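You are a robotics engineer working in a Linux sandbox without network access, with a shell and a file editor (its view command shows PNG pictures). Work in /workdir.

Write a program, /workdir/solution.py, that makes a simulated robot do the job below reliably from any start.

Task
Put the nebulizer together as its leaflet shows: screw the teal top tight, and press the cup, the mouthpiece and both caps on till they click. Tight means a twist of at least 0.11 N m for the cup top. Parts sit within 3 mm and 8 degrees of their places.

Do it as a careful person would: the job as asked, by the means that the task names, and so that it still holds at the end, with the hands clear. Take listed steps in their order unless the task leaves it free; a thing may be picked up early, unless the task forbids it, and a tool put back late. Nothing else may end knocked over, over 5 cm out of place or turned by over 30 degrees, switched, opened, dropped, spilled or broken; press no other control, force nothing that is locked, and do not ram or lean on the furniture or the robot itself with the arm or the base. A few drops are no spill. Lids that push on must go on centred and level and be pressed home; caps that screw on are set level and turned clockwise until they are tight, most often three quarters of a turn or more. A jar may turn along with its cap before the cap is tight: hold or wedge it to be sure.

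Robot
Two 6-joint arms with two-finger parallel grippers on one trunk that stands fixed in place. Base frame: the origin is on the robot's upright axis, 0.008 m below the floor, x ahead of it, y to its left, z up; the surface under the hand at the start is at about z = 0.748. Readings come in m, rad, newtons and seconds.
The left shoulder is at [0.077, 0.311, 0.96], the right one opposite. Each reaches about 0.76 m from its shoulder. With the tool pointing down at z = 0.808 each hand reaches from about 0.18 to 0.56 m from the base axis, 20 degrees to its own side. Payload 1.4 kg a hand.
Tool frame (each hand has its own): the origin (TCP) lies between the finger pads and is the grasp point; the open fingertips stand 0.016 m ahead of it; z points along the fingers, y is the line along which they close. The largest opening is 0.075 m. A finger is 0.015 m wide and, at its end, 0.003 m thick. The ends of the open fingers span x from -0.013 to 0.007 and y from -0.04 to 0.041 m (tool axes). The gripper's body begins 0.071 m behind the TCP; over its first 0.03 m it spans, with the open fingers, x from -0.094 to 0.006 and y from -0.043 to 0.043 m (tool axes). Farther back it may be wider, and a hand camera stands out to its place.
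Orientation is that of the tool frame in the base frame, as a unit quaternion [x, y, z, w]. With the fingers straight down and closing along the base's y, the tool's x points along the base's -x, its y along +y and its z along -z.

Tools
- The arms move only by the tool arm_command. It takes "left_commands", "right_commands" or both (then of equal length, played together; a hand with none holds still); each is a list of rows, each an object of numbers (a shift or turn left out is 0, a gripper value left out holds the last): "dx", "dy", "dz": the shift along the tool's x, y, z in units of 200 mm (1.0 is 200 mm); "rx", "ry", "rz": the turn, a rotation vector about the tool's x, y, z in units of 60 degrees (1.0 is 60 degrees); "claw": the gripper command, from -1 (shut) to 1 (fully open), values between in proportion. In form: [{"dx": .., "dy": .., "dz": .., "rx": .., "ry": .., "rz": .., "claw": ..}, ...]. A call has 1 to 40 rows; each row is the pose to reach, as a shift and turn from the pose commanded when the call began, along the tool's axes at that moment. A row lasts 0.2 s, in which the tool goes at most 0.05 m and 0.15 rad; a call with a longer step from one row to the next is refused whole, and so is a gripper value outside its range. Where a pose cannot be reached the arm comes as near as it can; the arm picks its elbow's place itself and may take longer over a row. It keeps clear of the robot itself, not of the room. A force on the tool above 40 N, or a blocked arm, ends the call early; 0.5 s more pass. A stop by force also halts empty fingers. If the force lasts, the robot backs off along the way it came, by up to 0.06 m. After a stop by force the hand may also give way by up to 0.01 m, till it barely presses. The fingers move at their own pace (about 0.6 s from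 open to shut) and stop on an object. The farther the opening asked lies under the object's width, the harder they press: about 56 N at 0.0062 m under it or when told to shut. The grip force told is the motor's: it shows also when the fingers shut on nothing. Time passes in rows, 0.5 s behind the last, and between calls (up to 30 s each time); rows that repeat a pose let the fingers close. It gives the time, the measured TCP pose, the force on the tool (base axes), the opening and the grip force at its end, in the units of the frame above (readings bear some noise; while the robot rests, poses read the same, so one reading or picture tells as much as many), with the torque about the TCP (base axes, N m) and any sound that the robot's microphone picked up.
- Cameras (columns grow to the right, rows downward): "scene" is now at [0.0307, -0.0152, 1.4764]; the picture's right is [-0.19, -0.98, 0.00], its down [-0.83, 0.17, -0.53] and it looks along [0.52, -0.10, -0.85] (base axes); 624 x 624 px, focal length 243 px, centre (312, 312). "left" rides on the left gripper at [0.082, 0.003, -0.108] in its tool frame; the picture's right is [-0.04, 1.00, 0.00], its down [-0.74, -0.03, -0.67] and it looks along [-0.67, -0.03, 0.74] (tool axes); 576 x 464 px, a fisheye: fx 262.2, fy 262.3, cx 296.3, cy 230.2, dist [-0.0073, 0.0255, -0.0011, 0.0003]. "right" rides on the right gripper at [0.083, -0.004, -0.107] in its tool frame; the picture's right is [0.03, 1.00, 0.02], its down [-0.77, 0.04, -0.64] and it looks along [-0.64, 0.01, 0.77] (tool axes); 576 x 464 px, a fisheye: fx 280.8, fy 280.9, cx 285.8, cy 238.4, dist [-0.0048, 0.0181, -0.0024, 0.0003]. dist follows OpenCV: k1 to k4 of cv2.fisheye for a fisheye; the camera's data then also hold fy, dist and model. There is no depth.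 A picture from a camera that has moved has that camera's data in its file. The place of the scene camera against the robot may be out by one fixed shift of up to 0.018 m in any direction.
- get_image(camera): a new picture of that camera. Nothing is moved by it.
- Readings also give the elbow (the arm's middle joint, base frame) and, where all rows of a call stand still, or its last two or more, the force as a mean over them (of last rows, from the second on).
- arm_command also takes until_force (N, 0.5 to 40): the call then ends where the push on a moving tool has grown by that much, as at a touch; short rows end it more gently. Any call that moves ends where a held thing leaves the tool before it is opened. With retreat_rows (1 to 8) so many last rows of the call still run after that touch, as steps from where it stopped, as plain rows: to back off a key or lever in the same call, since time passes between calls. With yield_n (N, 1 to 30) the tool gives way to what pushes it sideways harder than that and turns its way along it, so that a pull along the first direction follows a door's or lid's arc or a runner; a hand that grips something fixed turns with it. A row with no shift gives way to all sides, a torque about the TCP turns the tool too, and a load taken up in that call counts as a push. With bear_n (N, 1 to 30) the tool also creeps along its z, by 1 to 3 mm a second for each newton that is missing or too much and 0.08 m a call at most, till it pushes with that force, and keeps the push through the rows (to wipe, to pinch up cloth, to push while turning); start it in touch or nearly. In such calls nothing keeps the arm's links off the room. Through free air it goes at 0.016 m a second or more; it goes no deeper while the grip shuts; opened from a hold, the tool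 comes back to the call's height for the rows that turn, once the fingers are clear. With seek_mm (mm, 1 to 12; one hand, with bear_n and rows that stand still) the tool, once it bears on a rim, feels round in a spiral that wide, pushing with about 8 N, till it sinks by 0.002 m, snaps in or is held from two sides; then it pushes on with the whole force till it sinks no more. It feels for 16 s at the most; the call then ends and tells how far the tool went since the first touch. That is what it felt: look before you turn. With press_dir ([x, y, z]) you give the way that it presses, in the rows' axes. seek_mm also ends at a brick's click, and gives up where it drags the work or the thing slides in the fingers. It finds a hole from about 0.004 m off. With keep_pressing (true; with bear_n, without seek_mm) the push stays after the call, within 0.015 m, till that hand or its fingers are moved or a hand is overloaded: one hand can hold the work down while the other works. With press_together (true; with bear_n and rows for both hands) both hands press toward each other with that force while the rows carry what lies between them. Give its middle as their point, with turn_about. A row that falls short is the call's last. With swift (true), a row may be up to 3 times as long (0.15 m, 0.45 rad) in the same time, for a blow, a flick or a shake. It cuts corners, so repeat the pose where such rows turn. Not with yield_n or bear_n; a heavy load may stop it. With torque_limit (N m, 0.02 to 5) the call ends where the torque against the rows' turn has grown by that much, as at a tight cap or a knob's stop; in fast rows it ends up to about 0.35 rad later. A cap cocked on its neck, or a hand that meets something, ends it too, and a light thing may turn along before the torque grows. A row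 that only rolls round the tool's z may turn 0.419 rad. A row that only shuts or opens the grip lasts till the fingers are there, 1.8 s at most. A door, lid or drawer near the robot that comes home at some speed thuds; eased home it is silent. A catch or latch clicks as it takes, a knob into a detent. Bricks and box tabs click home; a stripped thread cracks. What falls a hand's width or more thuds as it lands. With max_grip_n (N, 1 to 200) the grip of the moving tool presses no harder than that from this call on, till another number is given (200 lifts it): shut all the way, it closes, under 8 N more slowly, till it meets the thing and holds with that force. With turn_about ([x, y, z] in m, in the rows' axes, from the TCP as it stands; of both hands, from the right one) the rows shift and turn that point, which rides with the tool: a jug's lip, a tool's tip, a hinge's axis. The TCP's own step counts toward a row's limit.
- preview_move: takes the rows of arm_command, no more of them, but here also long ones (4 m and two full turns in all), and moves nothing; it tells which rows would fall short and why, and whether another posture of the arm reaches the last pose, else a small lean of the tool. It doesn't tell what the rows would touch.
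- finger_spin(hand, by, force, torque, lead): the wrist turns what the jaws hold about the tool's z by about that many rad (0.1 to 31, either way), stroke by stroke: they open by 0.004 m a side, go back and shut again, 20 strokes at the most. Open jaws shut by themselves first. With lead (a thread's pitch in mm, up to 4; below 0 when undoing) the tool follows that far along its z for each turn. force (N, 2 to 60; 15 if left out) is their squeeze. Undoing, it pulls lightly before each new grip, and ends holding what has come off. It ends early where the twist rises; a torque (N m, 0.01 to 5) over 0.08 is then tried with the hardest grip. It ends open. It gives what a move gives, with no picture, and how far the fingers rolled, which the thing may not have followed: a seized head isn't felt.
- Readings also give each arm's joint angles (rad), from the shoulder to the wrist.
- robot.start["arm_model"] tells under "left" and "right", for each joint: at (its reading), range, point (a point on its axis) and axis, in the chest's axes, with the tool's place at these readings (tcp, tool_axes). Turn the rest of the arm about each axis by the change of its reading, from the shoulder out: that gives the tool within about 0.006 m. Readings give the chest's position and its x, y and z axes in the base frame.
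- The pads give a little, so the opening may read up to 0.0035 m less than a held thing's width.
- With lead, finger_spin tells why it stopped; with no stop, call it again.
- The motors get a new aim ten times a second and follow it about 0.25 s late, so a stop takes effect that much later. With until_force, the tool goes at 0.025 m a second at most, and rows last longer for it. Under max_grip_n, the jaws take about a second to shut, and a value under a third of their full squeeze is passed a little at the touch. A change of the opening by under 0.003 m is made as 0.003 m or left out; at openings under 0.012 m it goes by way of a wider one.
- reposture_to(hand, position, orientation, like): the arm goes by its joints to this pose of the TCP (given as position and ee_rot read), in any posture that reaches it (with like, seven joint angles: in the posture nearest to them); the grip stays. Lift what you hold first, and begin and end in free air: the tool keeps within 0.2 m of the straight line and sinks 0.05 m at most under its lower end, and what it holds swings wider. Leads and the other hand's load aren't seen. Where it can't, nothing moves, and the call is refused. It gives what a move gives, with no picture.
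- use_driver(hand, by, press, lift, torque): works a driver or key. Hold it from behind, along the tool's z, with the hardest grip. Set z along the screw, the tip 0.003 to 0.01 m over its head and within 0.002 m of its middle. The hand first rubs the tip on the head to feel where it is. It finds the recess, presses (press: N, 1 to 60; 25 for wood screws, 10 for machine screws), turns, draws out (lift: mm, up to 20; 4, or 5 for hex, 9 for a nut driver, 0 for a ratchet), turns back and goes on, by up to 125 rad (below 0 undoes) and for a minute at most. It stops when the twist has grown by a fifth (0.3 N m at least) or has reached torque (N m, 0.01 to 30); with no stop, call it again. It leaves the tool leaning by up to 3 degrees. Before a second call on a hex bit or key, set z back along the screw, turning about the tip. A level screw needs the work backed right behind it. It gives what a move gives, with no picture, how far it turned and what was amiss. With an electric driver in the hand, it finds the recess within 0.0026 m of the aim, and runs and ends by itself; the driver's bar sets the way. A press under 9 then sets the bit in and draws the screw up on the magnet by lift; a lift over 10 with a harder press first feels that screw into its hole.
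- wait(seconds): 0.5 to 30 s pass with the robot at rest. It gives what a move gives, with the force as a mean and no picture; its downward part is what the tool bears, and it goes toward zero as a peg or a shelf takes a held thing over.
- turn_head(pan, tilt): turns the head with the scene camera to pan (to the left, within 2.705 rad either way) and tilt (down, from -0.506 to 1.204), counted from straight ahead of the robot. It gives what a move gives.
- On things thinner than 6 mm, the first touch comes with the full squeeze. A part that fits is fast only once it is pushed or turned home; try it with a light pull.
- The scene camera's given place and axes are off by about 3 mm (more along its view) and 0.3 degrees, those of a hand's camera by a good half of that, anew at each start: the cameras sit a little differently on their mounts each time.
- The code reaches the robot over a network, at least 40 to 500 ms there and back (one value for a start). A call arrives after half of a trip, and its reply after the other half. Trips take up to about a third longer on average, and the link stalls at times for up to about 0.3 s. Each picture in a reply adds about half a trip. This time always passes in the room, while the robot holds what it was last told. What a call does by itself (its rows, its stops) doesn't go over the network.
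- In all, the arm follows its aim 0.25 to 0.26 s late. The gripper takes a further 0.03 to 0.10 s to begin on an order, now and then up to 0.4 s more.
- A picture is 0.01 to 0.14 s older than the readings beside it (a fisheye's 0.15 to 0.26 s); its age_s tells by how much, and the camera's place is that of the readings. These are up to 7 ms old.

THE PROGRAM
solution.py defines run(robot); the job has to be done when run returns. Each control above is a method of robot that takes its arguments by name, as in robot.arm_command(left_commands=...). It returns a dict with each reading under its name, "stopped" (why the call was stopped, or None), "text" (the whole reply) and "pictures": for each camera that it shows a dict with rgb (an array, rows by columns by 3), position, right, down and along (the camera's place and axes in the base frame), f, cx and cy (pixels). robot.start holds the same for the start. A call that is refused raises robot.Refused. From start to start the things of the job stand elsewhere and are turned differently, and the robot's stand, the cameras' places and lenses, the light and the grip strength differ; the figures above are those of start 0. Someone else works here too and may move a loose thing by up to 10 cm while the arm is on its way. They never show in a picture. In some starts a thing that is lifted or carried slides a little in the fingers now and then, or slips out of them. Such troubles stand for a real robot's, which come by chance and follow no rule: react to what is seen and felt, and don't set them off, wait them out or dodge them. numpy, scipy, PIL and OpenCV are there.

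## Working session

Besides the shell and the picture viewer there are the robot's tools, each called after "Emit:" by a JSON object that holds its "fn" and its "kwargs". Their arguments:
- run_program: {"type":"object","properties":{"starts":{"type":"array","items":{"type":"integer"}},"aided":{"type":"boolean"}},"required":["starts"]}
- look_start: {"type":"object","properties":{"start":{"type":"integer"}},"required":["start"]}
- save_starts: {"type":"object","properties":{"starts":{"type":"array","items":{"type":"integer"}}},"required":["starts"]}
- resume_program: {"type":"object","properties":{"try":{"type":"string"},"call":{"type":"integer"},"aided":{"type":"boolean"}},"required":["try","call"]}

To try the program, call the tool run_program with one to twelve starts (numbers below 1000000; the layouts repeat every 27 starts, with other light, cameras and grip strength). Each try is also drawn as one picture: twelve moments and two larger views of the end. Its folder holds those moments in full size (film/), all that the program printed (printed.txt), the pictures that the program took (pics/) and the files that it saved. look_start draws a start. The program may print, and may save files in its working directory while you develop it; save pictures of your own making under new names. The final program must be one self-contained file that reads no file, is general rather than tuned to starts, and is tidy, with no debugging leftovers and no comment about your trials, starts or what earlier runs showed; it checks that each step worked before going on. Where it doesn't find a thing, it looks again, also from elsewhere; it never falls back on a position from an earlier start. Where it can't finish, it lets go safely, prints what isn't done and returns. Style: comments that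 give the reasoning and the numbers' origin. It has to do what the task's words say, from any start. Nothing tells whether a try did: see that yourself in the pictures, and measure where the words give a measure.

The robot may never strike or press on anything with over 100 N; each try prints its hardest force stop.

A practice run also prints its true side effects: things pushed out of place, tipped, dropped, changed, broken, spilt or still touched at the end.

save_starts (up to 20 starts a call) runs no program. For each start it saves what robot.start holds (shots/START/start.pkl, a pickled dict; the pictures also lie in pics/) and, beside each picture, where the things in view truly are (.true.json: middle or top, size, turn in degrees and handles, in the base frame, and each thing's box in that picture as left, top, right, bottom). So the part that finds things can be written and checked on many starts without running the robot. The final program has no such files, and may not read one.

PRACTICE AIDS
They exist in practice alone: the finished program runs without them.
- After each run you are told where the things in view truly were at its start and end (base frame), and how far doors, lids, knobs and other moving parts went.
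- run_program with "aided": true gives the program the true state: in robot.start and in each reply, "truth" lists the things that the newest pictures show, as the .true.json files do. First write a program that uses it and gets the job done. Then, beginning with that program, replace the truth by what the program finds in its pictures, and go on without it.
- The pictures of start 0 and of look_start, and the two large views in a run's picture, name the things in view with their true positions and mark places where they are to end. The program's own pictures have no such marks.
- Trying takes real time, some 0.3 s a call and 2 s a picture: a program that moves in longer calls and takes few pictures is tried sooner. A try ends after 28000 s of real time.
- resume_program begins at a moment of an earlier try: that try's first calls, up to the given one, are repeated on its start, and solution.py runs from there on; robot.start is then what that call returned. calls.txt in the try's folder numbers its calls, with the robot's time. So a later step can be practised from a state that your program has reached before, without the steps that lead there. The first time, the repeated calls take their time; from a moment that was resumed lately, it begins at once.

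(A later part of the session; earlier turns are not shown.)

```bash
cd /workdir; cat src/d_arm.py src/e_bench.py
```

```text
# ------------------------------------------------------------------ the arms

class Arm:
    """One arm's geometry, its readings, and its rows of commands."""

    # From the robot's arm model, reduced to a planar arm with a two-axis wrist.
    UPPER, FORE, KINK, WRIST = 0.264, np.hypot(0.06, 0.245), np.arctan2(0.06, 0.245), 0.074
    TOOL = shift(0.044, 0, 0.1664)
    LOWEST = np.array([-2.58, -1.53, 0.53, -1.53, 0.04, -2.05])
    HIGHEST = np.array([3.01, 2.05, 3.05, 1.53, 3.10, 2.05])
    USUAL = np.array([0.3, 0.7, 1.3, 0.7, 1.57, 0])
    # Joint stiffness in N m/rad, from pressing on the table.
    STIFFNESS = np.array([80, 80, 80, 12, 12, 12])
    NIMBLE = np.array([0.2, 0.5, 0.5, 1, 1, 0.3])
    # Why the tool is not where it is read, as standard deviations: each joint's
    # offset, sag and gain, then the poses of the arm's base and of the hand.
    ERRORS = np.r_[0.015, 0.02, 0.02, 0.04, 0.03, 0.04, [0.03] * 3, [0.1] * 3, [0.006] * 6,
                   [0.003] * 3, [0.005] * 3, [0.002] * 3, [0.004] * 3]

    def __init__(self, robot, side):
        self.robot, self.side = robot, side
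        self.mirror = 1 if side == "right" else -1
        self.base = shift(0.06, -0.3 * self.mirror, 0.96)
        self.correct_by(np.zeros(len(self.ERRORS)))
        self.clicked = False
        self.note(robot.start)
        self.sent = self.read
        self.lens = View(robot.start["pictures"][side])
        self.mount = inv(self.read) @ self.lens.told
        self.held = None        # a Thing whose link is its pose in the tool's axes
        self.hold = None        # how the fingers are shut on a part, if they are
        self.in_step = False    # whether sent is what the robot takes as commanded
        self.trim = np.eye(4)   # what the last picture added to the calibration hereabouts
        self.grey = np.log([200.0] * 3)
        self.calibrated = False
        self.shapes = {}

    def note(self, reply):
        axes = Rotation.from_quat(reply[self.side + "_ee_rot"]).as_matrix()
        self.read = frame(axes, reply[self.side + "_position"])
        self.opening = reply[self.side + "_gripper_width"]
        self.angles = reply[self.side + "_joint angles"]
        self.force = np.array(reply[self.side + "_contact_force"])
        self.clicked |= "snap" in reply["text"]
        self.torque = reply[self.side + "_torque"]  #DEV

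    def chain(self, q):
        """The poses of the elbow, of the wrist's two bends and of the tool."""
        elbow = self.base @ rz(self.mirror * q[0]) @ shift(0.02) @ ry(q[1]) @ shift(z=self.UPPER)
        wrist = elbow @ ry(q[2] - self.KINK) @ shift(z=self.FORE)
        hand = wrist @ ry(q[3] + self.KINK) @ shift(z=self.WRIST)
        return elbow, wrist, hand, hand @ rx(self.mirror * (q[4] - np.pi / 2)) @ rz(self.mirror * q[5]) @ self.TOOL

    def forward(self, q):
        return self.chain(q)[3]

    def inverse(self, pose):
        """The joint angles for a pose; a stretched elbow where it is too far."""
        wrist = carry(pose, -self.TOOL[:3, 3]) - self.base[:3, 3]
        swing = bearing(wrist)
        rest = rz(-swing) @ pose
        lean = np.arctan2(rest[0, 2], rest[2, 2]) % (2 * np.pi)
        rest = ry(-lean) @ rest
        out = np.hypot(wrist[0], wrist[1]) - 0.02 - self.WRIST * np.sin(lean)
        up = wrist[2] - self.WRIST * np.cos(lean)
        cosine = (out ** 2 + up ** 2 - self.UPPER ** 2 - self.FORE ** 2) / (2 * self.UPPER * self.FORE)
        elbow = np.arccos(min(1, max(-1, cosine)))
        shoulder = np.arctan2(out, up) - np.arctan2(self.FORE * np.sin(elbow), self.UPPER + self.FORE * np.cos(elbow))
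        return np.array([self.mirror * swing, shoulder, elbow + self.KINK, lean - shoulder - elbow - self.KINK,
                         np.pi / 2 + self.mirror * np.arctan2(-rest[1, 2], rest[2, 2]),
                         self.mirror * np.arctan2(-rest[0, 1], rest[0, 0])])

    def jacobian(self, q, point):
        """How a point of the tool moves with each joint."""
        here = carry(self.forward(q), point)
        return np.array([carry(self.forward(q + 1e-5 * step), point) - here for step in np.eye(6)]).T / 1e-5

    def true(self, read, errors=None):
        """Where the tool is when it is read at this pose."""
        offset, sag, gain, base, hand = (self.errors if errors is None else errors).reshape(5, 6)
        q = self.inverse(read)
        lever = self.jacobian(q, np.array([-0.04, 0, -0.13]))[2]
        bent = self.forward(q + offset + sag * lever + gain * (q - self.USUAL))
        return self.base @ motion(base) @ inv(self.base) @ bent @ motion(hand) @ inv(self.forward(q)) @ read

    def reading_for(self, pose):
        read = pose
        for _ in range(3):
            read = pose @ inv(self.trim @ self.true(read)) @ read
        return read

    @property
    def pose(self):
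        return self.trim @ self.true(self.read)

    def correct_by(self, errors):
        self.errors = errors
        self.stance = self.base @ motion(errors[18:24]) @ inv(self.base)

    def joints(self, pose):
        """Roughly what the joints read at a true pose."""
        return self.inverse(inv(self.stance) @ pose) - self.errors[:6]

    def pose_of(self, joints):
        return self.stance @ self.forward(joints + self.errors[:6])

    def ease(self, pose):
        """How far the joints stay from their ends at a true pose; below 0 it is out of reach."""
        q = self.joints(pose)
        return min((q - self.LOWEST).min(), (self.HIGHEST - q).min())

    def within_reach(self, pose):
        """The pose with its fingers raised outward just enough to be reached, or None."""
        outward = rz(bearing((pose - self.base)[:2, 3]))
        leaned = (about(pose[:3, 3], outward @ ry(-lean * DEG) @ inv(outward)) @ pose for lean in range(0, 60, 2))
        return next((pose for pose in leaned if self.ease(pose) > 0.05), None)

    def shape(self, *openings, camera=True):
        """The hand at these openings, with a skin of points about a centimetre apart."""
        key = frozenset(round(opening, 3) for opening in openings), camera
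        if key not in self.shapes:
            pieces = finger_pieces(key[0]) + body_pieces() + camera * camera_pieces(self.mount)
            shares = np.linspace(0, 1, 9)[:, None, None, None]
            self.shapes[key] = Hulls(pieces)
            self.shapes[key].skin = thinned(np.vstack([(shares * piece + (1 - shares) * piece[:, None]).reshape(-1, 3)
                                                       for piece in pieces]), 0.01)
        return self.shapes[key]

    def sweep(self, poses, opening):
        """Points on the hand, and points along the forearm and the wrist, at these poses."""
        bends = np.array([self.chain(self.joints(pose)) for pose in poses])[..., :3, 3]
        limb = np.vstack([*np.linspace(bends[:, 0], bends[:, 1], 6), bends[:, 2]])
        return np.vstack([carry(pose, self.shape(opening).skin) for pose in poses]), carry(self.stance, limb)

    def play(self, commands, opening=None, pace=1.0, **options):
        """Send commands in the readings' terms, in rows of at most 40 mm and
        0.12 rad times the pace."""
        steps = []
        for start, end in zip([self.sent] + commands, commands):
            move = twist(inv(start) @ end)
            count = 1 + int(max(norm(move[:3]) / 0.04, norm(move[3:]) / 0.12) / pace)
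            steps += [blend(start, end, (k + 1) / count) for k in range(count)]
        claw = {} if opening is None else {"claw": float(np.clip(2 * opening / WIDEST - 1, -1, 1))}
        for first in range(0, len(steps), 40):
            rows = [dict(zip(("dx", "dy", "dz", "rx", "ry", "rz"),
                             map(float, twist(inv(self.sent) @ step) / np.repeat([0.2, 60 * DEG], 3))), **claw)
                    for step in steps[first:first + 40]]
            reply = self.robot.arm_command(**{self.side + "_commands": rows}, **options)
            self.sent = steps[first:first + 40][-1]
            self.note(reply)
            if reply["stopped"] or "as far as the arm can" in reply["text"]:
                self.sent, self.in_step = self.read, False
                raise Stopped(f"the {self.side} hand was stopped: {reply['stopped'] or 'out of reach'}")
            if self.held and self.opening < 0.4 * self.hold.width:
                raise Trouble(f"the {self.held.name} has slipped out of the fingers")

    def reposture(self, read):
        """An absolute move, which also brings the commanded pose into step."""
        quaternion = Rotation.from_matrix(read[:3, :3]).as_quat()
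        self.note(self.robot.reposture_to(hand=self.side, position=read[:3, 3].tolist(), orientation=quaternion.tolist(),
                                          like=list(self.angles)))
        self.sent, self.in_step = read, True

    @property
    def point(self):
        """What has to arrive, in the tool's axes: the foot of a held part, or else the TCP."""
        return self.held.pose[:3, 3] if self.held else np.zeros(3)

    def miss(self, goal):
        return carry(goal, self.point) - carry(self.pose, self.point)

    def wound(self, angles):
        """The last command with its joints turned further by these angles."""
        q = self.inverse(self.sent)
        return self.forward(q + angles) @ inv(self.forward(q)) @ self.sent

    def sidestep(self, across):
        """The command for a small level shift. The wrist does most of it: the
        big joints stick, and have play that their readings do not show."""
        slope = self.jacobian(self.inverse(self.read), self.point) * self.NIMBLE
        return self.wound(self.NIMBLE * (np.linalg.pinv(slope) @ np.r_[across, 0]))

    def settle(self, goal, across, upright):
        """Friction leaves the tool off its command, so correct until it is there."""
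        for again in range(8):
            # A sticking joint may jump to and fro across the goal, so grow less fussy.
            miss, slack = self.miss(goal), max(1, again / 3)
            if norm(miss[:2]) > 4 * MM or norm(twist(inv(goal) @ self.pose)[3:]) > 2 * DEG:
                command = shift(z=-0.3 * miss[2]) @ self.reading_for(goal) @ inv(self.read) @ self.sent
            elif norm(miss[:2]) > across * slack or abs(miss[2]) > upright:
                command = shift(z=0.7 * miss[2] * (abs(miss[2]) > upright)) @ self.sidestep(0.8 * miss[:2])
            else:
                return
            # Free of contact the tool trails by 10 mm at the most.
            if norm((self.sent - self.read)[:3, 3]) > 0.025:
                raise Trouble(f"the {self.side} hand is held up by something")
            self.play([command], pace=0.2)

    def pushing(self, newtons, point):
        """The command that adds a straight downward push at a point of the tool.
        A merely lower command would also push outward, as the wrist is soft."""
        return self.wound(-newtons * self.jacobian(self.inverse(self.read), point)[2] / self.STIFFNESS)

    def grip(self, newtons):
        self.play([self.sent] * 5, 0.0, max_grip_n=float(newtons))

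    def open(self, opening):
        self.play([self.sent] * 2, opening)


# -------------------------------------------------------- what is on the table

TABLE = 0.748
STEADY = (1.5, 1.5, 1.5, 0.2, 0.2, 0.2)      # what calibration leaves of a tool's error
PLATE_BLUE = (-0.4, 0.25, -0.2)


class Bench:
    """The arms' calibration and the places of all things, kept up by pictures.

    A Kalman filter holds both arms' errors, then the compressor's x, y and turn,
    and the scale of the set. Its frame is fixed to the work: the table is at
    TABLE and the compressor starts where the head sees it. How high and where
    the robot really stands against them is measured as an error of its arms."""

    def __init__(self, robot):
        self.robot = robot
        self.arms = [Arm(robot, "left"), Arm(robot, "right")]
        self.state = np.r_[np.zeros(2 * len(Arm.ERRORS) + 3), 1]
        self.spread = np.diag(np.r_[Arm.ERRORS, Arm.ERRORS, 0, 0, 0, 0.05] ** 2)
        about_work = shift(0.55) @ rz(2 * DEG) @ shift(-0.55)
        for doubt in (shift(x=0.012), shift(y=0.012), shift(z=0.01), about_work):
            both = np.r_[np.ravel([np.r_[np.zeros(18), twist(inv(arm.base) @ doubt @ arm.base), np.zeros(6)]
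                                   for arm in self.arms]), np.zeros(4)]
            self.spread += np.outer(both, both)
        self.scale, self.solids, self.things = 0.0, {}, {}
        self.compressor = self.things["compressor"] = Thing("compressor", None, Link(np.eye(4)))
        self.adopt()

    def other(self, arm):
        return self.arms[arm is self.arms[0]]

    @property
    def clicked(self):
        """Whether a click has been heard since the last call of listen."""
        return any(arm.clicked for arm in self.arms)

    def listen(self):
        for arm in self.arms:
            arm.clicked = False

    def all_but(self, *names):
        return [thing for thing in self.things.values() if thing.name not in names]

    def adopt(self):
        """Hand the filter's state on to the arms and the things."""
        for arm, errors in zip(self.arms, self.state[:-4].reshape(2, -1)):
            arm.correct_by(errors)
        self.compressor.link.prior = shift(*self.state[-4:-2], TABLE) @ rz(self.state[-2])
        if abs(self.state[-1] - self.scale) > 0.001:
            self.scale = self.state[-1]
            self.solids = {"compressor": compressor_solid(self.scale)}
            self.solids.update(dict.fromkeys(TRAYS, tray_solid(self.scale)))
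            self.solids.update({name: stands_solid(name, self.scale) for name in STANDS})
            self.solids.update({name: part_solid(kind, self.scale) for name, kind in KINDS.items()})
            for thing in self.all_but() + [arm.held for arm in self.arms if arm.held]:
                thing.solid = self.solids[thing.name]

    def loosen(self, metres):
        """Allow for the compressor having slid by about that much."""
        for k, sigma in ((-4, metres), (-3, metres), (-2, metres / 0.1)):
            self.spread[k, k] += sigma ** 2

    def picture(self, arm):
        """A new view of a hand's camera, placed by the calibration."""
        view = View(self.robot.get_image(camera=arm.side)["pictures"][arm.side])
        view.arm, view.read, view.grey = arm, arm.read, arm.grey
        view.tool = Link(arm.pose, give=STEADY)
        view.link = Link(arm.mount, view.tool)
        other = self.other(arm)
        view.blockers = [(Thing(arm.side, arm.shape(arm.opening, camera=False), view.tool), 1.0 * MM),
                         (Thing(other.side, other.shape(other.opening), Link(other.pose)), 2.0 * MM)]
        return view

    def check_mount(self, arm):
        """The camera sits some millimetres off its told place: measure it on the fingers."""
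        view = self.picture(arm)
        fingers = [Thing(sign, Solid(finger_loft(sign), creases_above=1), Link(shift(y=sign * arm.opening / 2), view.tool))
                   for sign in (1, -1)]
        view.link = Link(arm.mount, view.tool, (1.5, 1.5, 2.5, 0.15, 0.15, 0.15))
        view.blockers = [(Thing("rail", Hulls([box((-96, 8), (-70, 70), (-80, -46)) * MM]), view.tool), 0)]
        snap(view.link, [view], fingers, fingers, 20)
        refine([view.link], [view], fingers, fingers)
        if min(line.support() for line in outlines([view], fingers, fingers)) > 0.5:
            arm.mount = view.link.local

    def mismatch(self, view, state, seen):
        """The tool by the filter's state against the tool as seen on the compressor."""
        seen = frame(seen[:3, :3], seen[:3, 3] * state[-1])
        tool = shift(*state[-4:-2], TABLE) @ rz(state[-2]) @ seen @ inv(view.arm.mount)
        return twist(inv(tool) @ view.arm.true(view.read, state[:-4].reshape(2, -1)[self.arms.index(view.arm)]))

    def linearise(self, view, state, seen):
        miss = self.mismatch(view, state, seen)
        return miss, np.array([self.mismatch(view, state + 1e-6 * step, seen) - miss
                               for step in np.eye(len(state))]).T / 1e-6

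    def camera_on_compressor(self, view):
        seen = inv(self.compressor.pose) @ view.link.pose
        return frame(seen[:3, :3], seen[:3, 3] / self.scale)

    def fit_on_compressor(self, view, start, give):
        """Shift the view until the compressor fits; returns the support and the tool's pose."""
        tool, target, others = view.tool, [self.compressor], self.all_but()
        steady, tool.prior, tool.give = tool.give, start, give
        snap(tool, [view], target, others, 14)
        tool.settle()
        tool.give = 6 * steady
        information = refine([tool], [view], target, others, (5, 4, 3, 2, 1.5)) / np.outer(tool.give, tool.give)
        tool.settle()
        tool.give = steady
        return Outline(view, self.compressor, others).support(), tool.pose, information

    def compressor_fits(self, view, expected):
        """Fits of the compressor: first where it is expected, then farther afield."""
        yield self.fit_on_compressor(view, expected, 2 * view.tool.give)
        here = self.compressor.pose
        rests = [shift(z=TABLE) @ rz(self.state[-2] + turn * DEG) for turn in range(-40, 41, 4)]
        # Before calibration, scale, table and arm together can make it look 15 % off in size.
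        for farther in (0,) if view.arm.calibrated else (0, 0.07, -0.07, 0.14, -0.14):
            view.tool.prior = start = shift(*farther * (expected @ view.arm.mount - here)[:3, 3]) @ expected
            for pose in search(self.compressor.solid, None, rests, [view], here[:2, 3], 0.14, 4 * MM, (), keep=4):
                yield self.fit_on_compressor(view, here @ inv(pose) @ start, 4 * view.tool.give)

    def register(self, view):
        """Calibrate on the compressor in this view. True if that worked, False
        if it is not to be found, None if too little of it can show."""
        tool, share = view.tool, Outline(view, self.compressor, self.all_but()).share
        # A part of the outline will do to follow it, but not to find it.
        if share < (0.3 if view.arm.calibrated else 0.75):
            return None
        fits = []
        for fit in self.compressor_fits(view, tool.pose):
            fits.append(fit)
            if fit[0] > 0.62 or share < 0.6:
                break
        support, tool.prior, information = max(fits, key=lambda fit: fit[0])
        if support > 0.55:
            noise = inv(information + np.eye(6)) + np.diag(tool.give ** 2)
            seen, state = self.camera_on_compressor(view), self.state
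            for turn in range(3):
                miss, slope = self.linearise(view, state, seen)
                # Six standard deviations off: somebody has moved the compressor.
                if turn == 0 and miss @ inv(slope @ self.spread @ slope.T + noise) @ miss > 60:
                    self.loosen(0.05)
                gain = self.spread @ slope.T @ inv(slope @ self.spread @ slope.T + noise)
                state = self.state + gain @ (slope @ (state - self.state) - miss)
            self.state, self.spread = state, self.spread - gain @ slope @ self.spread
            self.adopt()
            view.arm.calibrated = True
        tool.prior = view.arm.true(view.read)
        return support > 0.55

    def spot_compressor(self):
        """Find the compressor from the head, which is good to about 12 mm."""
        view = View(self.robot.get_image(camera="scene")["pictures"]["scene"])
        solid, best = self.solids["compressor"], (0.0, None)
        rests = [shift(z=TABLE) @ rz(turn * DEG) for turn in range(0, 360, 6)]
        for pose in search(solid, PLATE_BLUE, rests, [view], (0.52, 0), 0.4, 5 * MM, (), keep=8):
            thing = Thing("compressor", solid, Link(pose, give=(8, 8, 0, 0, 0, 3)))
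            # Moving the camera along its line of sight stands in for the unknown scale.
            sight = thing.middle - view.told[:3, 3]
            zoom = Link(shift(*view.told[:3, 3]) @ rz(bearing(sight)) @ ry(angle_between(sight, UP)), give=(0, 0, 50, 0, 0, 0))
            view.link = Link(inv(zoom.pose) @ view.told, zoom)
            refine([thing.link, zoom], [view], [thing], (), (4, 3, 2, 2))
            plate = at_height(grid((0, 0), 40, 10).reshape(-1, 2) * [1.8, 1], PLATE)
            sockets = np.array([FILTER_SOCKET + (72,), VIAL_SOCKET + (72,), CUP_SOCKET + (75,)])
            blue, ringed = (likeness(view.tints(view.project(carry(thing.pose, points * self.scale * MM))), PLATE_BLUE).mean()
                            for points in (plate, sockets))
            best = max(best, (Outline(view, thing).support() * min(1, 5 * blue) * (1 - 0.3 * ringed / (blue + 1e-6)), thing.pose),
                       key=lambda pair: pair[0])
        if best[0] > 0.3:
            self.state[-4:-1] = *best[1][:2, 3], bearing(best[1][:2, 0])
            self.loosen(0.015 * any(arm.calibrated for arm in self.arms))
            self.adopt()
        return best[0] > 0.3

    def floor_at(self, point):
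        """The height of what a part at this point would rest on."""
        tops = [(tray, (85, 75), FLOOR) for tray in TRAYS] + [("compressor", (88, 58), PLATE)]
        return TABLE + self.scale * MM * max(
            [top for name, half, top in tops if name in self.things
             and (abs(carry(inv(self.things[name].pose), point)[:2]) < np.array(half) * self.scale * MM).all()], default=0)

    def rests(self, name, tilts, floor):
        """The poses in which a part lies at these tilts, its middle over the origin."""
        solid, poses = self.solids[name], []
        for tilt in tilts:
            laid = ry(tilt * DEG)
            laid = shift(*-carry(laid, solid.middle)[:2], floor - carry(laid, solid.corners)[:, 2].min()) @ laid
            round_about = not KINDS[name].spout and tilt % 180 == 0
            poses += [rz(turn * DEG) @ laid for turn in range(0, 1 if round_about else 360, 10)]
        return poses

    def fitted(self, name, pose, views, give, reaches=(4, 3, 2, 1.5)):
        """A thing moved from this pose to fit the views."""
        thing = Thing(name, self.solids[name], Link(pose))
        refine([thing.hinge(give)], views, [thing], self.all_but(), reaches)
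        thing.fix()
        return thing

    def evidence(self, thing, views):
        """The edges' support for a thing, lessened where its colour is wrong
        or little of it shows."""
        lines = outlines(views, [thing], self.all_but())
        if not lines:
            return 0.0
        shares = np.array([line.share for line in lines])
        if thing.name not in KINDS:
            return shares @ [line.support() for line in lines] / (shares.sum() + 0.1)
        support = shares @ [line.salience() for line in lines] / (shares.sum() + 0.1 * len(views))
        tints = np.vstack([line.view.tints((line.pixels - 3 * line.across)[line.rim]) for line in lines])
        return support * min(1, 0.3 + 1.5 * likeness(tints, KINDS[thing.name].colour).sum() / (len(tints) + 1))

    def find_tray(self, name, views, centre):
        """Find the tray near a point; its floor then serves as the camera's grey."""
        rests = [shift(z=TABLE) @ rz(turn * DEG) for turn in range(0, 180, 4)]
        found = [self.fitted(name, pose, views, (5, 5, 1.5, 0, 0, 3))
                 for pose in search(self.solids[name], None, rests, views, centre, 0.18, 4 * MM, [self.compressor], keep=4)
                 if norm((pose - self.compressor.pose)[:2, 3]) > 0.12]
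        tray = max(found, key=lambda thing: self.evidence(thing, views), default=None)
        if tray is None or self.evidence(tray, views) < 0.4:
            return None
        self.things[tray.name] = tray
        floor = carry(tray.pose, at_height(grid((0, 0), 0.06, 0.008).reshape(-1, 2), FLOOR * MM))
        for view in views:
            colours = sample(view.smooth, view.project(floor[view.shows(floor, self.all_but())]))
            if len(colours) > 30:
                view.grey = view.arm.grey = np.log(np.median(colours, 0) + 10)
        return tray

    def align(self, views, things):
        """Take out what calibration leaves, so that the views agree on these things."""
        pivots = [thing.hinge((3, 3, 1, 0.2, 0.2, 3) if thing.name in TRAYS else (3, 3, 1, 2, 2, 5)) for thing in things]
        parts = [thing for thing in things if thing.name not in TRAYS]
        for view in views:
            # A tray's rim is four close edges: too easy to snap to the wrong one.
            snap(view.tool, [view], parts + [self.compressor], self.all_but(), 8)
        refine(pivots + [view.tool for view in views], views, things + [self.compressor], self.all_but())
        for thing in things:
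            thing.fix()
```

```bash
cd /workdir; cat src/f_moves.py src/g_survey.py src/h_plans.py
```

```text
# ------------------------------------------------------------- getting about

ROOM = 0.018        # kept around a travelling hand, which trails its command by up to 10 mm
LIMB = 0.08         # the robot refuses to bring its wrists' axes closer than twice this


class Mover(Bench):
    """Moves the hands among the things, and to where their cameras see."""

    def obstacles(self, *but):
        return np.vstack([carry(thing.pose, thing.solid.skin) for thing in self.all_but(*but)])

    @staticmethod
    def clearance(hand, pose, cloud, held=None, most=ROOM):
        """The room around a hand and what it holds, counted up to most."""
        gap = most
        for solid, place in [(hand, pose)] + ([(held.solid, pose @ held.pose)] if held else []):
            x, _, z = carry(place, solid.corners).T
            # The shelf that carries the arms ends at x = 0.16, its top at z = 0.9.
            gap = min(solid.gap(carry(inv(place), cloud), gap), z.min() - TABLE, np.maximum(x - 0.16, z - 0.9).min())
        return gap

    @staticmethod
    def elbow_room(one, other):
        """The room that the forearms and wrists of two sweeps leave each other."""
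        (hand, limb), (other_hand, other_limb) = one, other
        return min(cdist(limb, other_limb).min() - LIMB, cdist(limb, other_hand).min(), cdist(hand, other_limb).min()) - LIMB

    def route(self, arm, goal, opening):
        """The lowest way to a pose that keeps its room: up, across and down.
        Where the other arm blocks all of those, it swerves to its own side."""
        other, start, hand = self.other(arm), arm.pose, arm.shape(opening, arm.opening)
        neighbour = other.sweep([other.pose], other.opening)
        cloud = np.vstack([self.obstacles(), neighbour[0]])

        def room(pose):
            return min(self.elbow_room(arm.sweep([pose], opening), neighbour), self.clearance(hand, pose, cloud, arm.held))

        def climb(end, top, swerve):
            moves = [shift(z=rise) for rise in np.arange(top - end[2, 3], 0.01, -0.025)[::-1]]
            moves += [shift(0, -arm.mirror * swerve, max(top - end[2, 3], 0))] * (swerve > 0)
            poses = [end] + [arm.within_reach(move @ end) for move in moves]
            return [arm.joints(pose) for pose in poses if pose is not None]

        ends = [(end[:3, 3], room(end)) for end in (start, goal)]
        best = (np.inf, None)
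        for swerve, top in itertools.product((0, 0.06, 0.14), min(start[2, 3], goal[2, 3]) + np.arange(0, 0.33, 0.025)):
            joints = climb(start, top, swerve) + climb(goal, top, swerve)[::-1]
            way = [arm.pose_of(q) for a, b in zip(joints, joints[1:])
                   for q in np.linspace(a, b, 2 + int(abs((b - a) * [1, 1, 0.7, 0.6, 0.6, 0.4]).max() / 0.025))[1:]]
            # Near its ends a way cannot have more room than they do.
            lack = max(min(ROOM, *(gap - 2 * MM + 0.25 * norm(pose[:2, 3] - at[:2]) for at, gap in ends)) - room(pose)
                       for pose in way)
            best = min(best, (lack, way), key=lambda pair: pair[0])
            if lack < 0.5 * MM:
                break
        if best[0] > 10 * MM:
            raise Trouble(f"the {arm.side} hand has no free way")
        return best[1][::-2][::-1]

    def travel(self, arm, goal, opening=None):
        if norm((goal - arm.pose)[:2, 3]) > 0.03:
            arm.trim = np.eye(4)
        way = [arm.reading_for(pose) for pose in self.route(arm, goal, opening or arm.opening)]
        # The fingers move from half way on, where nothing can be between them.
        half = len(way) // 2 if opening and abs(opening - arm.opening) > 3 * MM else 0
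        arm.play(way[:half])
        arm.play(way[half:] + way[-1:], opening)

    def is_clear(self, arm):
        """Whether a hand has nothing close about it or between its fingers."""
        return self.clearance(arm.shape(0, arm.opening), arm.pose, self.obstacles(), arm.held) > 0.012

    def withdraw(self, arm):
        """Draw a hand out from among things: upward, backward or between, whichever has most room."""
        cloud, here = self.obstacles(), arm.pose

        def room(way):
            poses = [shift(*length * MM * way) @ here for length in (8, 15, 25, 37, 50)]
            gaps = [self.clearance(arm.shape(arm.opening), pose, cloud, arm.held) for pose in poses]
            return min(gaps) + 0.1 * np.mean(gaps) - (arm.ease(poses[-1]) < 0.05)

        way = max((unit(up * UP - (1 - up) * here[:3, 2]) for up in ((1,) if arm.held else (1, 0.5, 0))), key=room)
        # The joints come unstuck one by one, which sends the hand up to 10 mm
        # astray. So it goes in growing steps, and each one takes that back.
        for step in np.array([4, 5, 6, 8, 10, 12, 15, 20, 20, 20]) * MM:
            miss = arm.miss(here)
            gone = -miss @ way
            if (gone > 0.025 and self.is_clear(arm)) or arm.ease(shift(*step * way) @ arm.pose) < 0:
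                return
            astray = 0.7 * (miss + gone * way)
            arm.play([shift(*step * way + astray * UP) @ arm.sidestep(astray[:2])], pace=0.25)

    def viewpoint(self, arm, points, heading, slope, distance, way=()):
        """A tool pose from which the camera sees the points, as nearly as can be
        along this heading, down this slope and from this far, and that leaves
        the other hand its way."""
        other, lens, middle = self.other(arm), arm.lens, points.mean(0)
        way = [other.pose, *way]
        neighbour = other.sweep(way, WIDEST)
        cloud = np.vstack([self.obstacles(), thinned(neighbour[0], 0.01)])
        options = sorted(itertools.product(range(-60, 61, 15), (0, -10, 10, 20, -20), (1, 1.15, 1.3, 1.5, 1.8),
                                           (27, 18, 35), (0, -15, 15, -30, 30)), key=self.detour)
        best = (np.inf, None)
        for option in options:
            if self.detour(option) > best[0]:
                break
            swing, steeper, farther, below, aside = option
            along = attitude(heading + swing * DEG, np.pi / 2 - slope - steeper * DEG)
            # The camera looks 42 degrees higher than the fingers point.
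            pose = rz(aside * DEG) @ along @ ry((42 - below) * DEG)
            pose[:3, 3] = middle - distance * farther * along[:3, 2] - pose[:3, :3] @ arm.mount[:3, 3]
            if arm.ease(pose) < 0.15:
                continue
            lens.link = Link(pose @ arm.mount)
            lens.blockers = [(Thing(arm.side, arm.shape(WIDEST, camera=False), Link(pose)), 3 * MM),
                             (Thing(other.side, other.shape(other.opening), Link(way[-1])), 0)]
            cost = self.detour(option) + 6 * (1 - lens.shows(points).mean())
            if (cost < best[0] and self.clearance(arm.shape(WIDEST), pose, cloud, most=0.04) > 0.035
                    and self.elbow_room(arm.sweep([pose], WIDEST), neighbour) > 0.03):
                best = (cost, pose)
        if best[1] is None:
            raise Trouble(f"the {arm.side} camera cannot get a view")
        return best[1]

    @staticmethod
    def detour(option):
        swing, steeper, farther, below, aside = option
        return abs(swing) / 40 + abs(steeper) / 30 + 2 * (farther - 1) + abs(below - 27) / 60 + abs(aside) / 100

    def look(self, arm):
        view = self.picture(arm)
        view.registered = self.register(view)
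        return view

    def look_at(self, arm, points, heading, slope, distance):
        self.travel(arm, self.viewpoint(arm, points, heading, slope, distance), WIDEST)
        return self.look(arm)

    def facing(self, arm, point):
        return bearing(point[:2] - arm.base[:2, 3])

    def parking(self, arm):
        return shift(0.26, -0.42 * arm.mirror, 0.98) @ attitude(0, 0)

    def park(self, arm):
        if norm((arm.pose - self.parking(arm))[:3, 3]) > 0.05:
            self.travel(arm, self.parking(arm))

    def park_both(self):
        """Either hand may have to go first to free the other's way."""
        with suppress(Trouble):
            self.park(self.arms[0])
        for arm in reversed(self.arms):
            self.park(arm)

    def calibrate(self, arm, postures=4):
        """Look at the compressor in differing postures; True if most of the looks found it."""
        views = []
        for swing, slope, distance in ((0, 40, 0.33), (-35, 35, 0.26), (35, 45, 0.26), (0, 25, 0.33))[:postures]:
            points = carry(self.compressor.pose, self.compressor.solid.skin[::40])
            views.append(self.look_at(arm, points, self.facing(arm, points.mean(0)) + swing * DEG, slope * DEG, distance))
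        return 2 * sum(view.registered is True for view in views) > postures

    def overview(self, arm, centre, radius, swings):
        """Views of a patch of the table from several sides."""
        self.park(self.other(arm))
        points = at_height(grid(centre, radius, radius / 3).reshape(-1, 2), TABLE + 0.02)
        return [self.look_at(arm, points, self.facing(arm, centre) + swing * DEG, 55 * DEG, 0.17 + 1.2 * radius)
                for swing in swings]


# ------------------------------------------------------------ finding the parts

# Evidence: parts score 0.2 to 0.6, look-alikes up to 0.22, bare places under 0.1.
GONE, FOUND, SURE = 0.12, 0.19, 0.26
SPAN = 0.18         # how far around the middle of its views a search goes
SPINS = [rz(turn * DEG) for turn in range(0, 360, 15)]


class Surveyor(Mover):
    """Finds the trays and the loose parts."""

    def mounted(self, name):
        return name in self.things and self.things[name].link.hangs_on(self.compressor.link)

    def home(self, name, roughly=False):
        """Where a part belongs, on what takes it as last measured; roughly, before it is pressed."""
        kind = KINDS[name]
        pose = self.compressor.pose @ shift(*np.r_[kind.socket, kind.seat + roughly * kind.bind] * self.scale * MM)
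        if kind.onto:
            under = self.things[kind.onto]
            pose[:2, 3] = carry(under.pose, UP * under.solid.high[2])[:2]
        return pose

    def loose_near(self, centre):
        return [thing for thing in self.all_but(*STANDS)
                if not self.mounted(thing.name) and norm(thing.middle[:2] - centre) < SPAN]

    def find_stands(self, tray, views):
        """Which ring and peg the tray has, and which way round it lies."""
        def score(thing):
            hidden = 1 - np.mean([Outline(view, thing, self.all_but()).share for view in views])
            lines = outlines(views, [thing], self.all_but())
            return sum(line.share * line.salience() for line in lines) / len(views) + 0.15 * hidden

        stands = max((Thing(name, self.solids[name], Link(tray.pose @ rz(turn))) for name in STANDS for turn in (0, np.pi)
                      if name not in self.things), key=score)
        self.things[stands.name] = stands

    def guesses(self, name, views, centre, level):
        """Rough poses of a part near the centre, standing or lying at about this level (mm)."""
        solid, floor = self.solids[name], TABLE + level * self.scale * MM
        if level == PLATE:
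            for sunk, spin in itertools.product((0, 4, 8), SPINS if KINDS[name].spout else SPINS[:1]):
                yield shift(z=-sunk * MM) @ self.home(name, roughly=True) @ spin
        for tilts in ((0,), KINDS[name].rests):
            for pose in search(solid, KINDS[name].colour, self.rests(name, tilts, floor), views, centre, SPAN,
                               2.5 * MM, self.all_but(name, *STANDS), keep=8):
                yield shift(z=self.floor_at(carry(pose, solid.middle)) - floor) @ pose

    def assessed(self, name, pose, views, centre, closely):
        """A part fitted from this pose, with its evidence. That counts less at
        the edge of the views, and nothing where the part would be inside another."""
        part = self.fitted(name, pose, views, (3, 3, 1, 2, 2, 5))
        if closely:
            follow(part.hinge((2.5, 2.5, 1, 2, 2, 3)), views, part, self.all_but(), 8)
            part.fix()
        if all(part.solid.gap(carry(inv(part.pose) @ other.pose, other.solid.skin), 0) > -4.5 * MM
               for other in self.all_but(name, *TRAYS, *STANDS)):
            part.evidence = self.evidence(part, views) - 0.8 * max(0, norm(part.middle[:2] - centre) - 0.12)
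        return part

    def take_stock(self, names, views, centre, levels=(FLOOR,)):
        """Look for these parts, and keep what beats an earlier find. The clearest
        goes first: it helps to align the views for the pale ones."""
        found = [self.assessed(name, pose, views, centre, False) for name in names for level in levels
                 for pose in self.guesses(name, views, centre, level)]
        while True:
            found = [part for name in names for part in
                     sorted((part for part in found if part.name == name), key=lambda part: -part.evidence)[:5]]
            found = [self.assessed(part.name, part.pose, views, centre, True) for part in found if part.evidence > GONE / 2]
            best = max(found, key=lambda part: part.evidence, default=None)
            if best is None or best.evidence < FOUND:
                return
            found = [part for part in found if part.name != best.name]
            dbg('find', best.name, best.evidence, best.middle * 1e3, round(best.pose[2, 2], 1))
            if best.name not in self.things or best.evidence > self.things[best.name].evidence:
                self.things[best.name] = best
                self.align(views, self.loose_near(centre))

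    def doubtful(self, name):
        return name not in self.things or not (self.mounted(name) or self.things[name].evidence >= SURE)

    def survey_side(self, arm):
        """Find the tray on this arm's side of the compressor anew, and the parts on and about it."""
        name = arm.side + " tray"
        centre = self.compressor.pose[:2, 3] + [-0.04, -0.24 * arm.mirror]
        if name in self.things:
            centre = self.things[name].pose[:2, 3]
            self.things = {key: thing for key, thing in self.things.items()
                           if self.mounted(key) or norm(thing.middle[:2] - centre) > SPAN}
        views = self.overview(arm, centre, 0.12, (0,))
        tray = self.find_tray(name, views, centre)
        centre = tray.pose[:2, 3] if tray else centre
        views += self.overview(arm, centre, 0.08, (-40, 0, 40))
        if tray:
            self.align(views, [tray])
        self.take_stock([part for part in KINDS if not self.mounted(part)], views, centre)
        if tray:
            self.find_stands(tray, views)

    def locate(self, name, last):
        """Look for a part near where it was last known, and then all over the table."""
        self.things.pop(name, None)
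        for arm in self.arms:
            tray = self.things.get(arm.side + " tray")
            if tray is None or norm(tray.middle[:2] - last) < 0.13:
                self.survey_side(arm)
        first = self.things[name].middle[:2] if name in self.things else last
        patches = sorted(itertools.product((0.36, 0.55), (-0.42, -0.21, 0, 0.21, 0.42)), key=lambda patch: norm(patch - last))
        for k, centre in enumerate(np.array([first] + patches)):
            if not self.doubtful(name) or (k == 1 and name in self.things and norm(self.things[name].middle[:2] - first) < 0.03):
                break
            views = self.overview(self.arms[int(centre[1] < 0)], centre, 0.09, (-40, 0, 40))
            self.align(views, [thing for thing in self.loose_near(centre) if thing.name != name])
            self.take_stock([name], views, centre, (FLOOR, PLATE))
        if name not in self.things:
            raise Trouble(f"the {name} is not to be found")

    def find_compressor(self, arm, postures):
        """Measure the compressor with a hand; the head tells where to look if need be."""
        if any(each.calibrated for each in self.arms) and self.calibrate(arm, postures):
            return
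        for pan in (0.0, 0.3, -0.3):
            self.park_both()
            self.robot.turn_head(pan=pan, tilt=0.9)
            if self.spot_compressor() and self.calibrate(arm, postures):
                return
        raise Trouble("the compressor is not to be found")

    def survey(self):
        for arm in self.arms:
            arm.reposture(self.parking(arm))
            self.check_mount(arm)
        for arm in self.arms:
            self.park(self.other(arm))
            self.find_compressor(arm, 4)
            self.survey_side(arm)


# ------------------------------------------------------------ choosing a grasp

SPREAD = 0.016      # the fingers pass a part this much wider than it is
RELEASE = 0.008     # and open this much wider to let go
# A part arrives this far over what takes it. That is higher than all else on
# the compressor, so it does no harm if the compressor has been moved meanwhile.
HOVER = 0.035


@dataclass
class Hold:
    """One way to hold a part."""
    arm: Arm
    pinch: np.ndarray   # on the part's axis between the pads, with y along their closing line
    pitch: float        # of the fingers against that axis
    ahead: float        # how far that axis lies ahead of the TCP
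    width: float        # of the part there
    cost: float
    roughly: bool = False   # fit to set the part in its place, but not to make it fast

    @property
    def grasp(self):
        """The tool in the part's axes. The part's axis runs through the middle
        of the pads and leaves them at the fingertips."""
        return self.pinch @ attitude(0, self.pitch) @ shift((1 + 4 * np.sin(self.pitch)) * MM, 0, -self.ahead)


class Planner(Surveyor):
    """Weighs all grasps of both hands by reach, room and hold."""

    def holds(self, arm, name, lying):
        """Each height and pitch at which the pads get a fair hold. A part that lies
        may have to be taken nearer to the fingertips, which is less safe."""
        for radius, low, high in np.array(KINDS[name].grips) * self.scale * MM:
            wall = np.outer(np.arange(low, high, 0.5 * MM), UP)
            heights = np.arange(low + 3.5 * MM, high + 9 * MM, min(2.5 * MM, (high - low) / 9))
            for ahead, height, pitch in itertools.product((7, 10, 12) if lying else (7,), heights, range(-175, 176, 7)):
                hold = Hold(arm, shift(z=height), pitch * DEG, ahead * MM, 2 * radius, 0.0)
                x, _, z = carry(inv(hold.grasp), wall).T / MM
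                touching = 0.5 * np.sum((abs(z) < 15) & (x < 6) & (x > 0.75 * z - 17))
                if touching >= 4:
                    yield replace(hold, cost=10 / (touching - 2) + (ahead - 7) ** 2 / 12)

    def awkwardness(self, hold, pose, lift, wider, margin, cloud):
        """A cost that grows as things come within a margin of the hand, and as
        the joints near their ends at this pose or when lifted from it."""
        arm = hold.arm
        ease = min(arm.ease(pose), arm.ease(shift(z=lift) @ pose)) if pose[2, 2] < 0 else 0
        if ease < 0.1:
            return np.inf
        gap = self.clearance(arm.shape(hold.width, hold.width + wider), pose, cloud, most=8 * MM)
        if gap < 1 * MM:
            return np.inf
        return 0.25 / min(ease, 0.6) + (margin / gap) ** 2 + 0.3 * abs(arm.joints(pose)[5]) + 2 * (1 + pose[2, 2])

    def putting(self, name, hold, grasp, target, cloud):
        """The cost of arriving at a target, for each spin."""
        lift = KINDS[name].entry * MM + HOVER
        return np.array([self.awkwardness(hold, target @ spin @ grasp, lift, RELEASE, 3 * MM, cloud) for spin in SPINS])

    def snagging(self, name, hold, grasp):
        """A cost for fingers that shut close to a wider piece of the part: they would turn it."""
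        skin = self.solids[name].skin
        wider = skin[norm(skin[:, :2], axis=1) > hold.width / 2 + 0.7 * MM]
        gap = hold.arm.shape(hold.width).gap(carry(inv(grasp), wider), 6 * MM)
        return 3 * MM / gap if gap > 1 * MM else np.inf

    def leeway(self, name, roughly):
        """The spins by which a part may arrive turned: any for a round part, and
        up to a quarter turn for the mouthpiece if it is to be taken anew there."""
        return range(24) if not KINDS[name].spout else range(-6, 7) if roughly else [0]

    def plan(self, name, pose, target, roughly=False):
        """The best hold to take a part from a pose to a target, or None."""
        cloud, best = self.obstacles(name), None
        near = [cloud[norm(cloud - end[:3, 3], axis=1) < 0.22] for end in (pose, target)]
        lying = min(pose[2, 2], target[2, 2]) < 0.8
        for hold in itertools.chain(*(self.holds(arm, name, lying) for arm in self.arms)):
            grasp = hold.grasp
            taking = np.array([self.awkwardness(hold, pose @ spin @ grasp, 0.06, SPREAD, 6 * MM, near[0]) for spin in SPINS])
            for k in np.flatnonzero(taking < np.inf):
                taking[k] += hold.cost + self.snagging(name, hold, SPINS[k] @ grasp)
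            least = best.cost if best else np.inf
            if taking.min() < least:
                putting = self.putting(name, hold, grasp, target, near[1])
                costs = taking + np.min([np.roll(putting, k) for k in self.leeway(name, roughly)], 0)
                if costs.min() < least:
                    best = replace(hold, pinch=SPINS[costs.argmin()] @ hold.pinch, cost=costs.min(), roughly=roughly)
        return best

    def best_spin(self, arm, target):
        """How the held part is best turned about its axis at a target."""
        name = arm.held.name
        costs = self.putting(name, arm.hold, inv(arm.held.pose), target, self.obstacles())
        best = min(self.leeway(name, arm.hold.roughly), key=lambda k: costs[k])
        return SPINS[best] if costs[best] < np.inf else None

    def plan_home(self, name, pose):
        """A part that lies can only be held sidelong, which is no hold to press
        or screw with. It is set in its place first and then taken from above."""
        roughly = pose[2, 2] < 0.8
        return self.plan(name, pose, self.home(name, roughly), roughly)

    def lay_bys(self, name, arm, shaky=False):
        """Poses in which a part can rest on a bare place of the table near an arm.
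        The tall parts stand shakily, so that is only a last resort for them."""
        cloud, kind = self.obstacles(name)[:, :2], KINDS[name]
        spot = max(itertools.product(np.arange(0.33, 0.5, 0.02), np.arange(-0.4, 0.4, 0.02)),
                   key=lambda at: min(norm(cloud - at, axis=1).min(), 0.11) - 0.1 * abs(at[1] + 0.1 * arm.mirror))
        tilts = (0,) + kind.rests if kind.height < 50 else kind.rests + (0,) * shaky
        return [shift(*spot) @ rest for tilt in tilts if tilt != 180 for rest in self.rests(name, [tilt], TABLE)[::4]]

    def plan_detour(self, name):
        """(cost, hold, pose) to put a part down so that it can be taken home from there."""
        part, ways = self.things[name], []
        nearer = self.arms[int(part.middle[1] < 0)]
        for arm in (nearer, self.other(nearer)):
            for between in self.lay_bys(name, arm):
                first = self.plan(name, part.pose, between)
                second = first and self.plan_home(name, between)
                if second:
                    ways.append((max(first.cost, second.cost) + 0.3 * min(first.cost, second.cost), first, between))
            if ways:
                break
        return min(ways, key=lambda way: way[0], default=(np.inf, None, None))
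```

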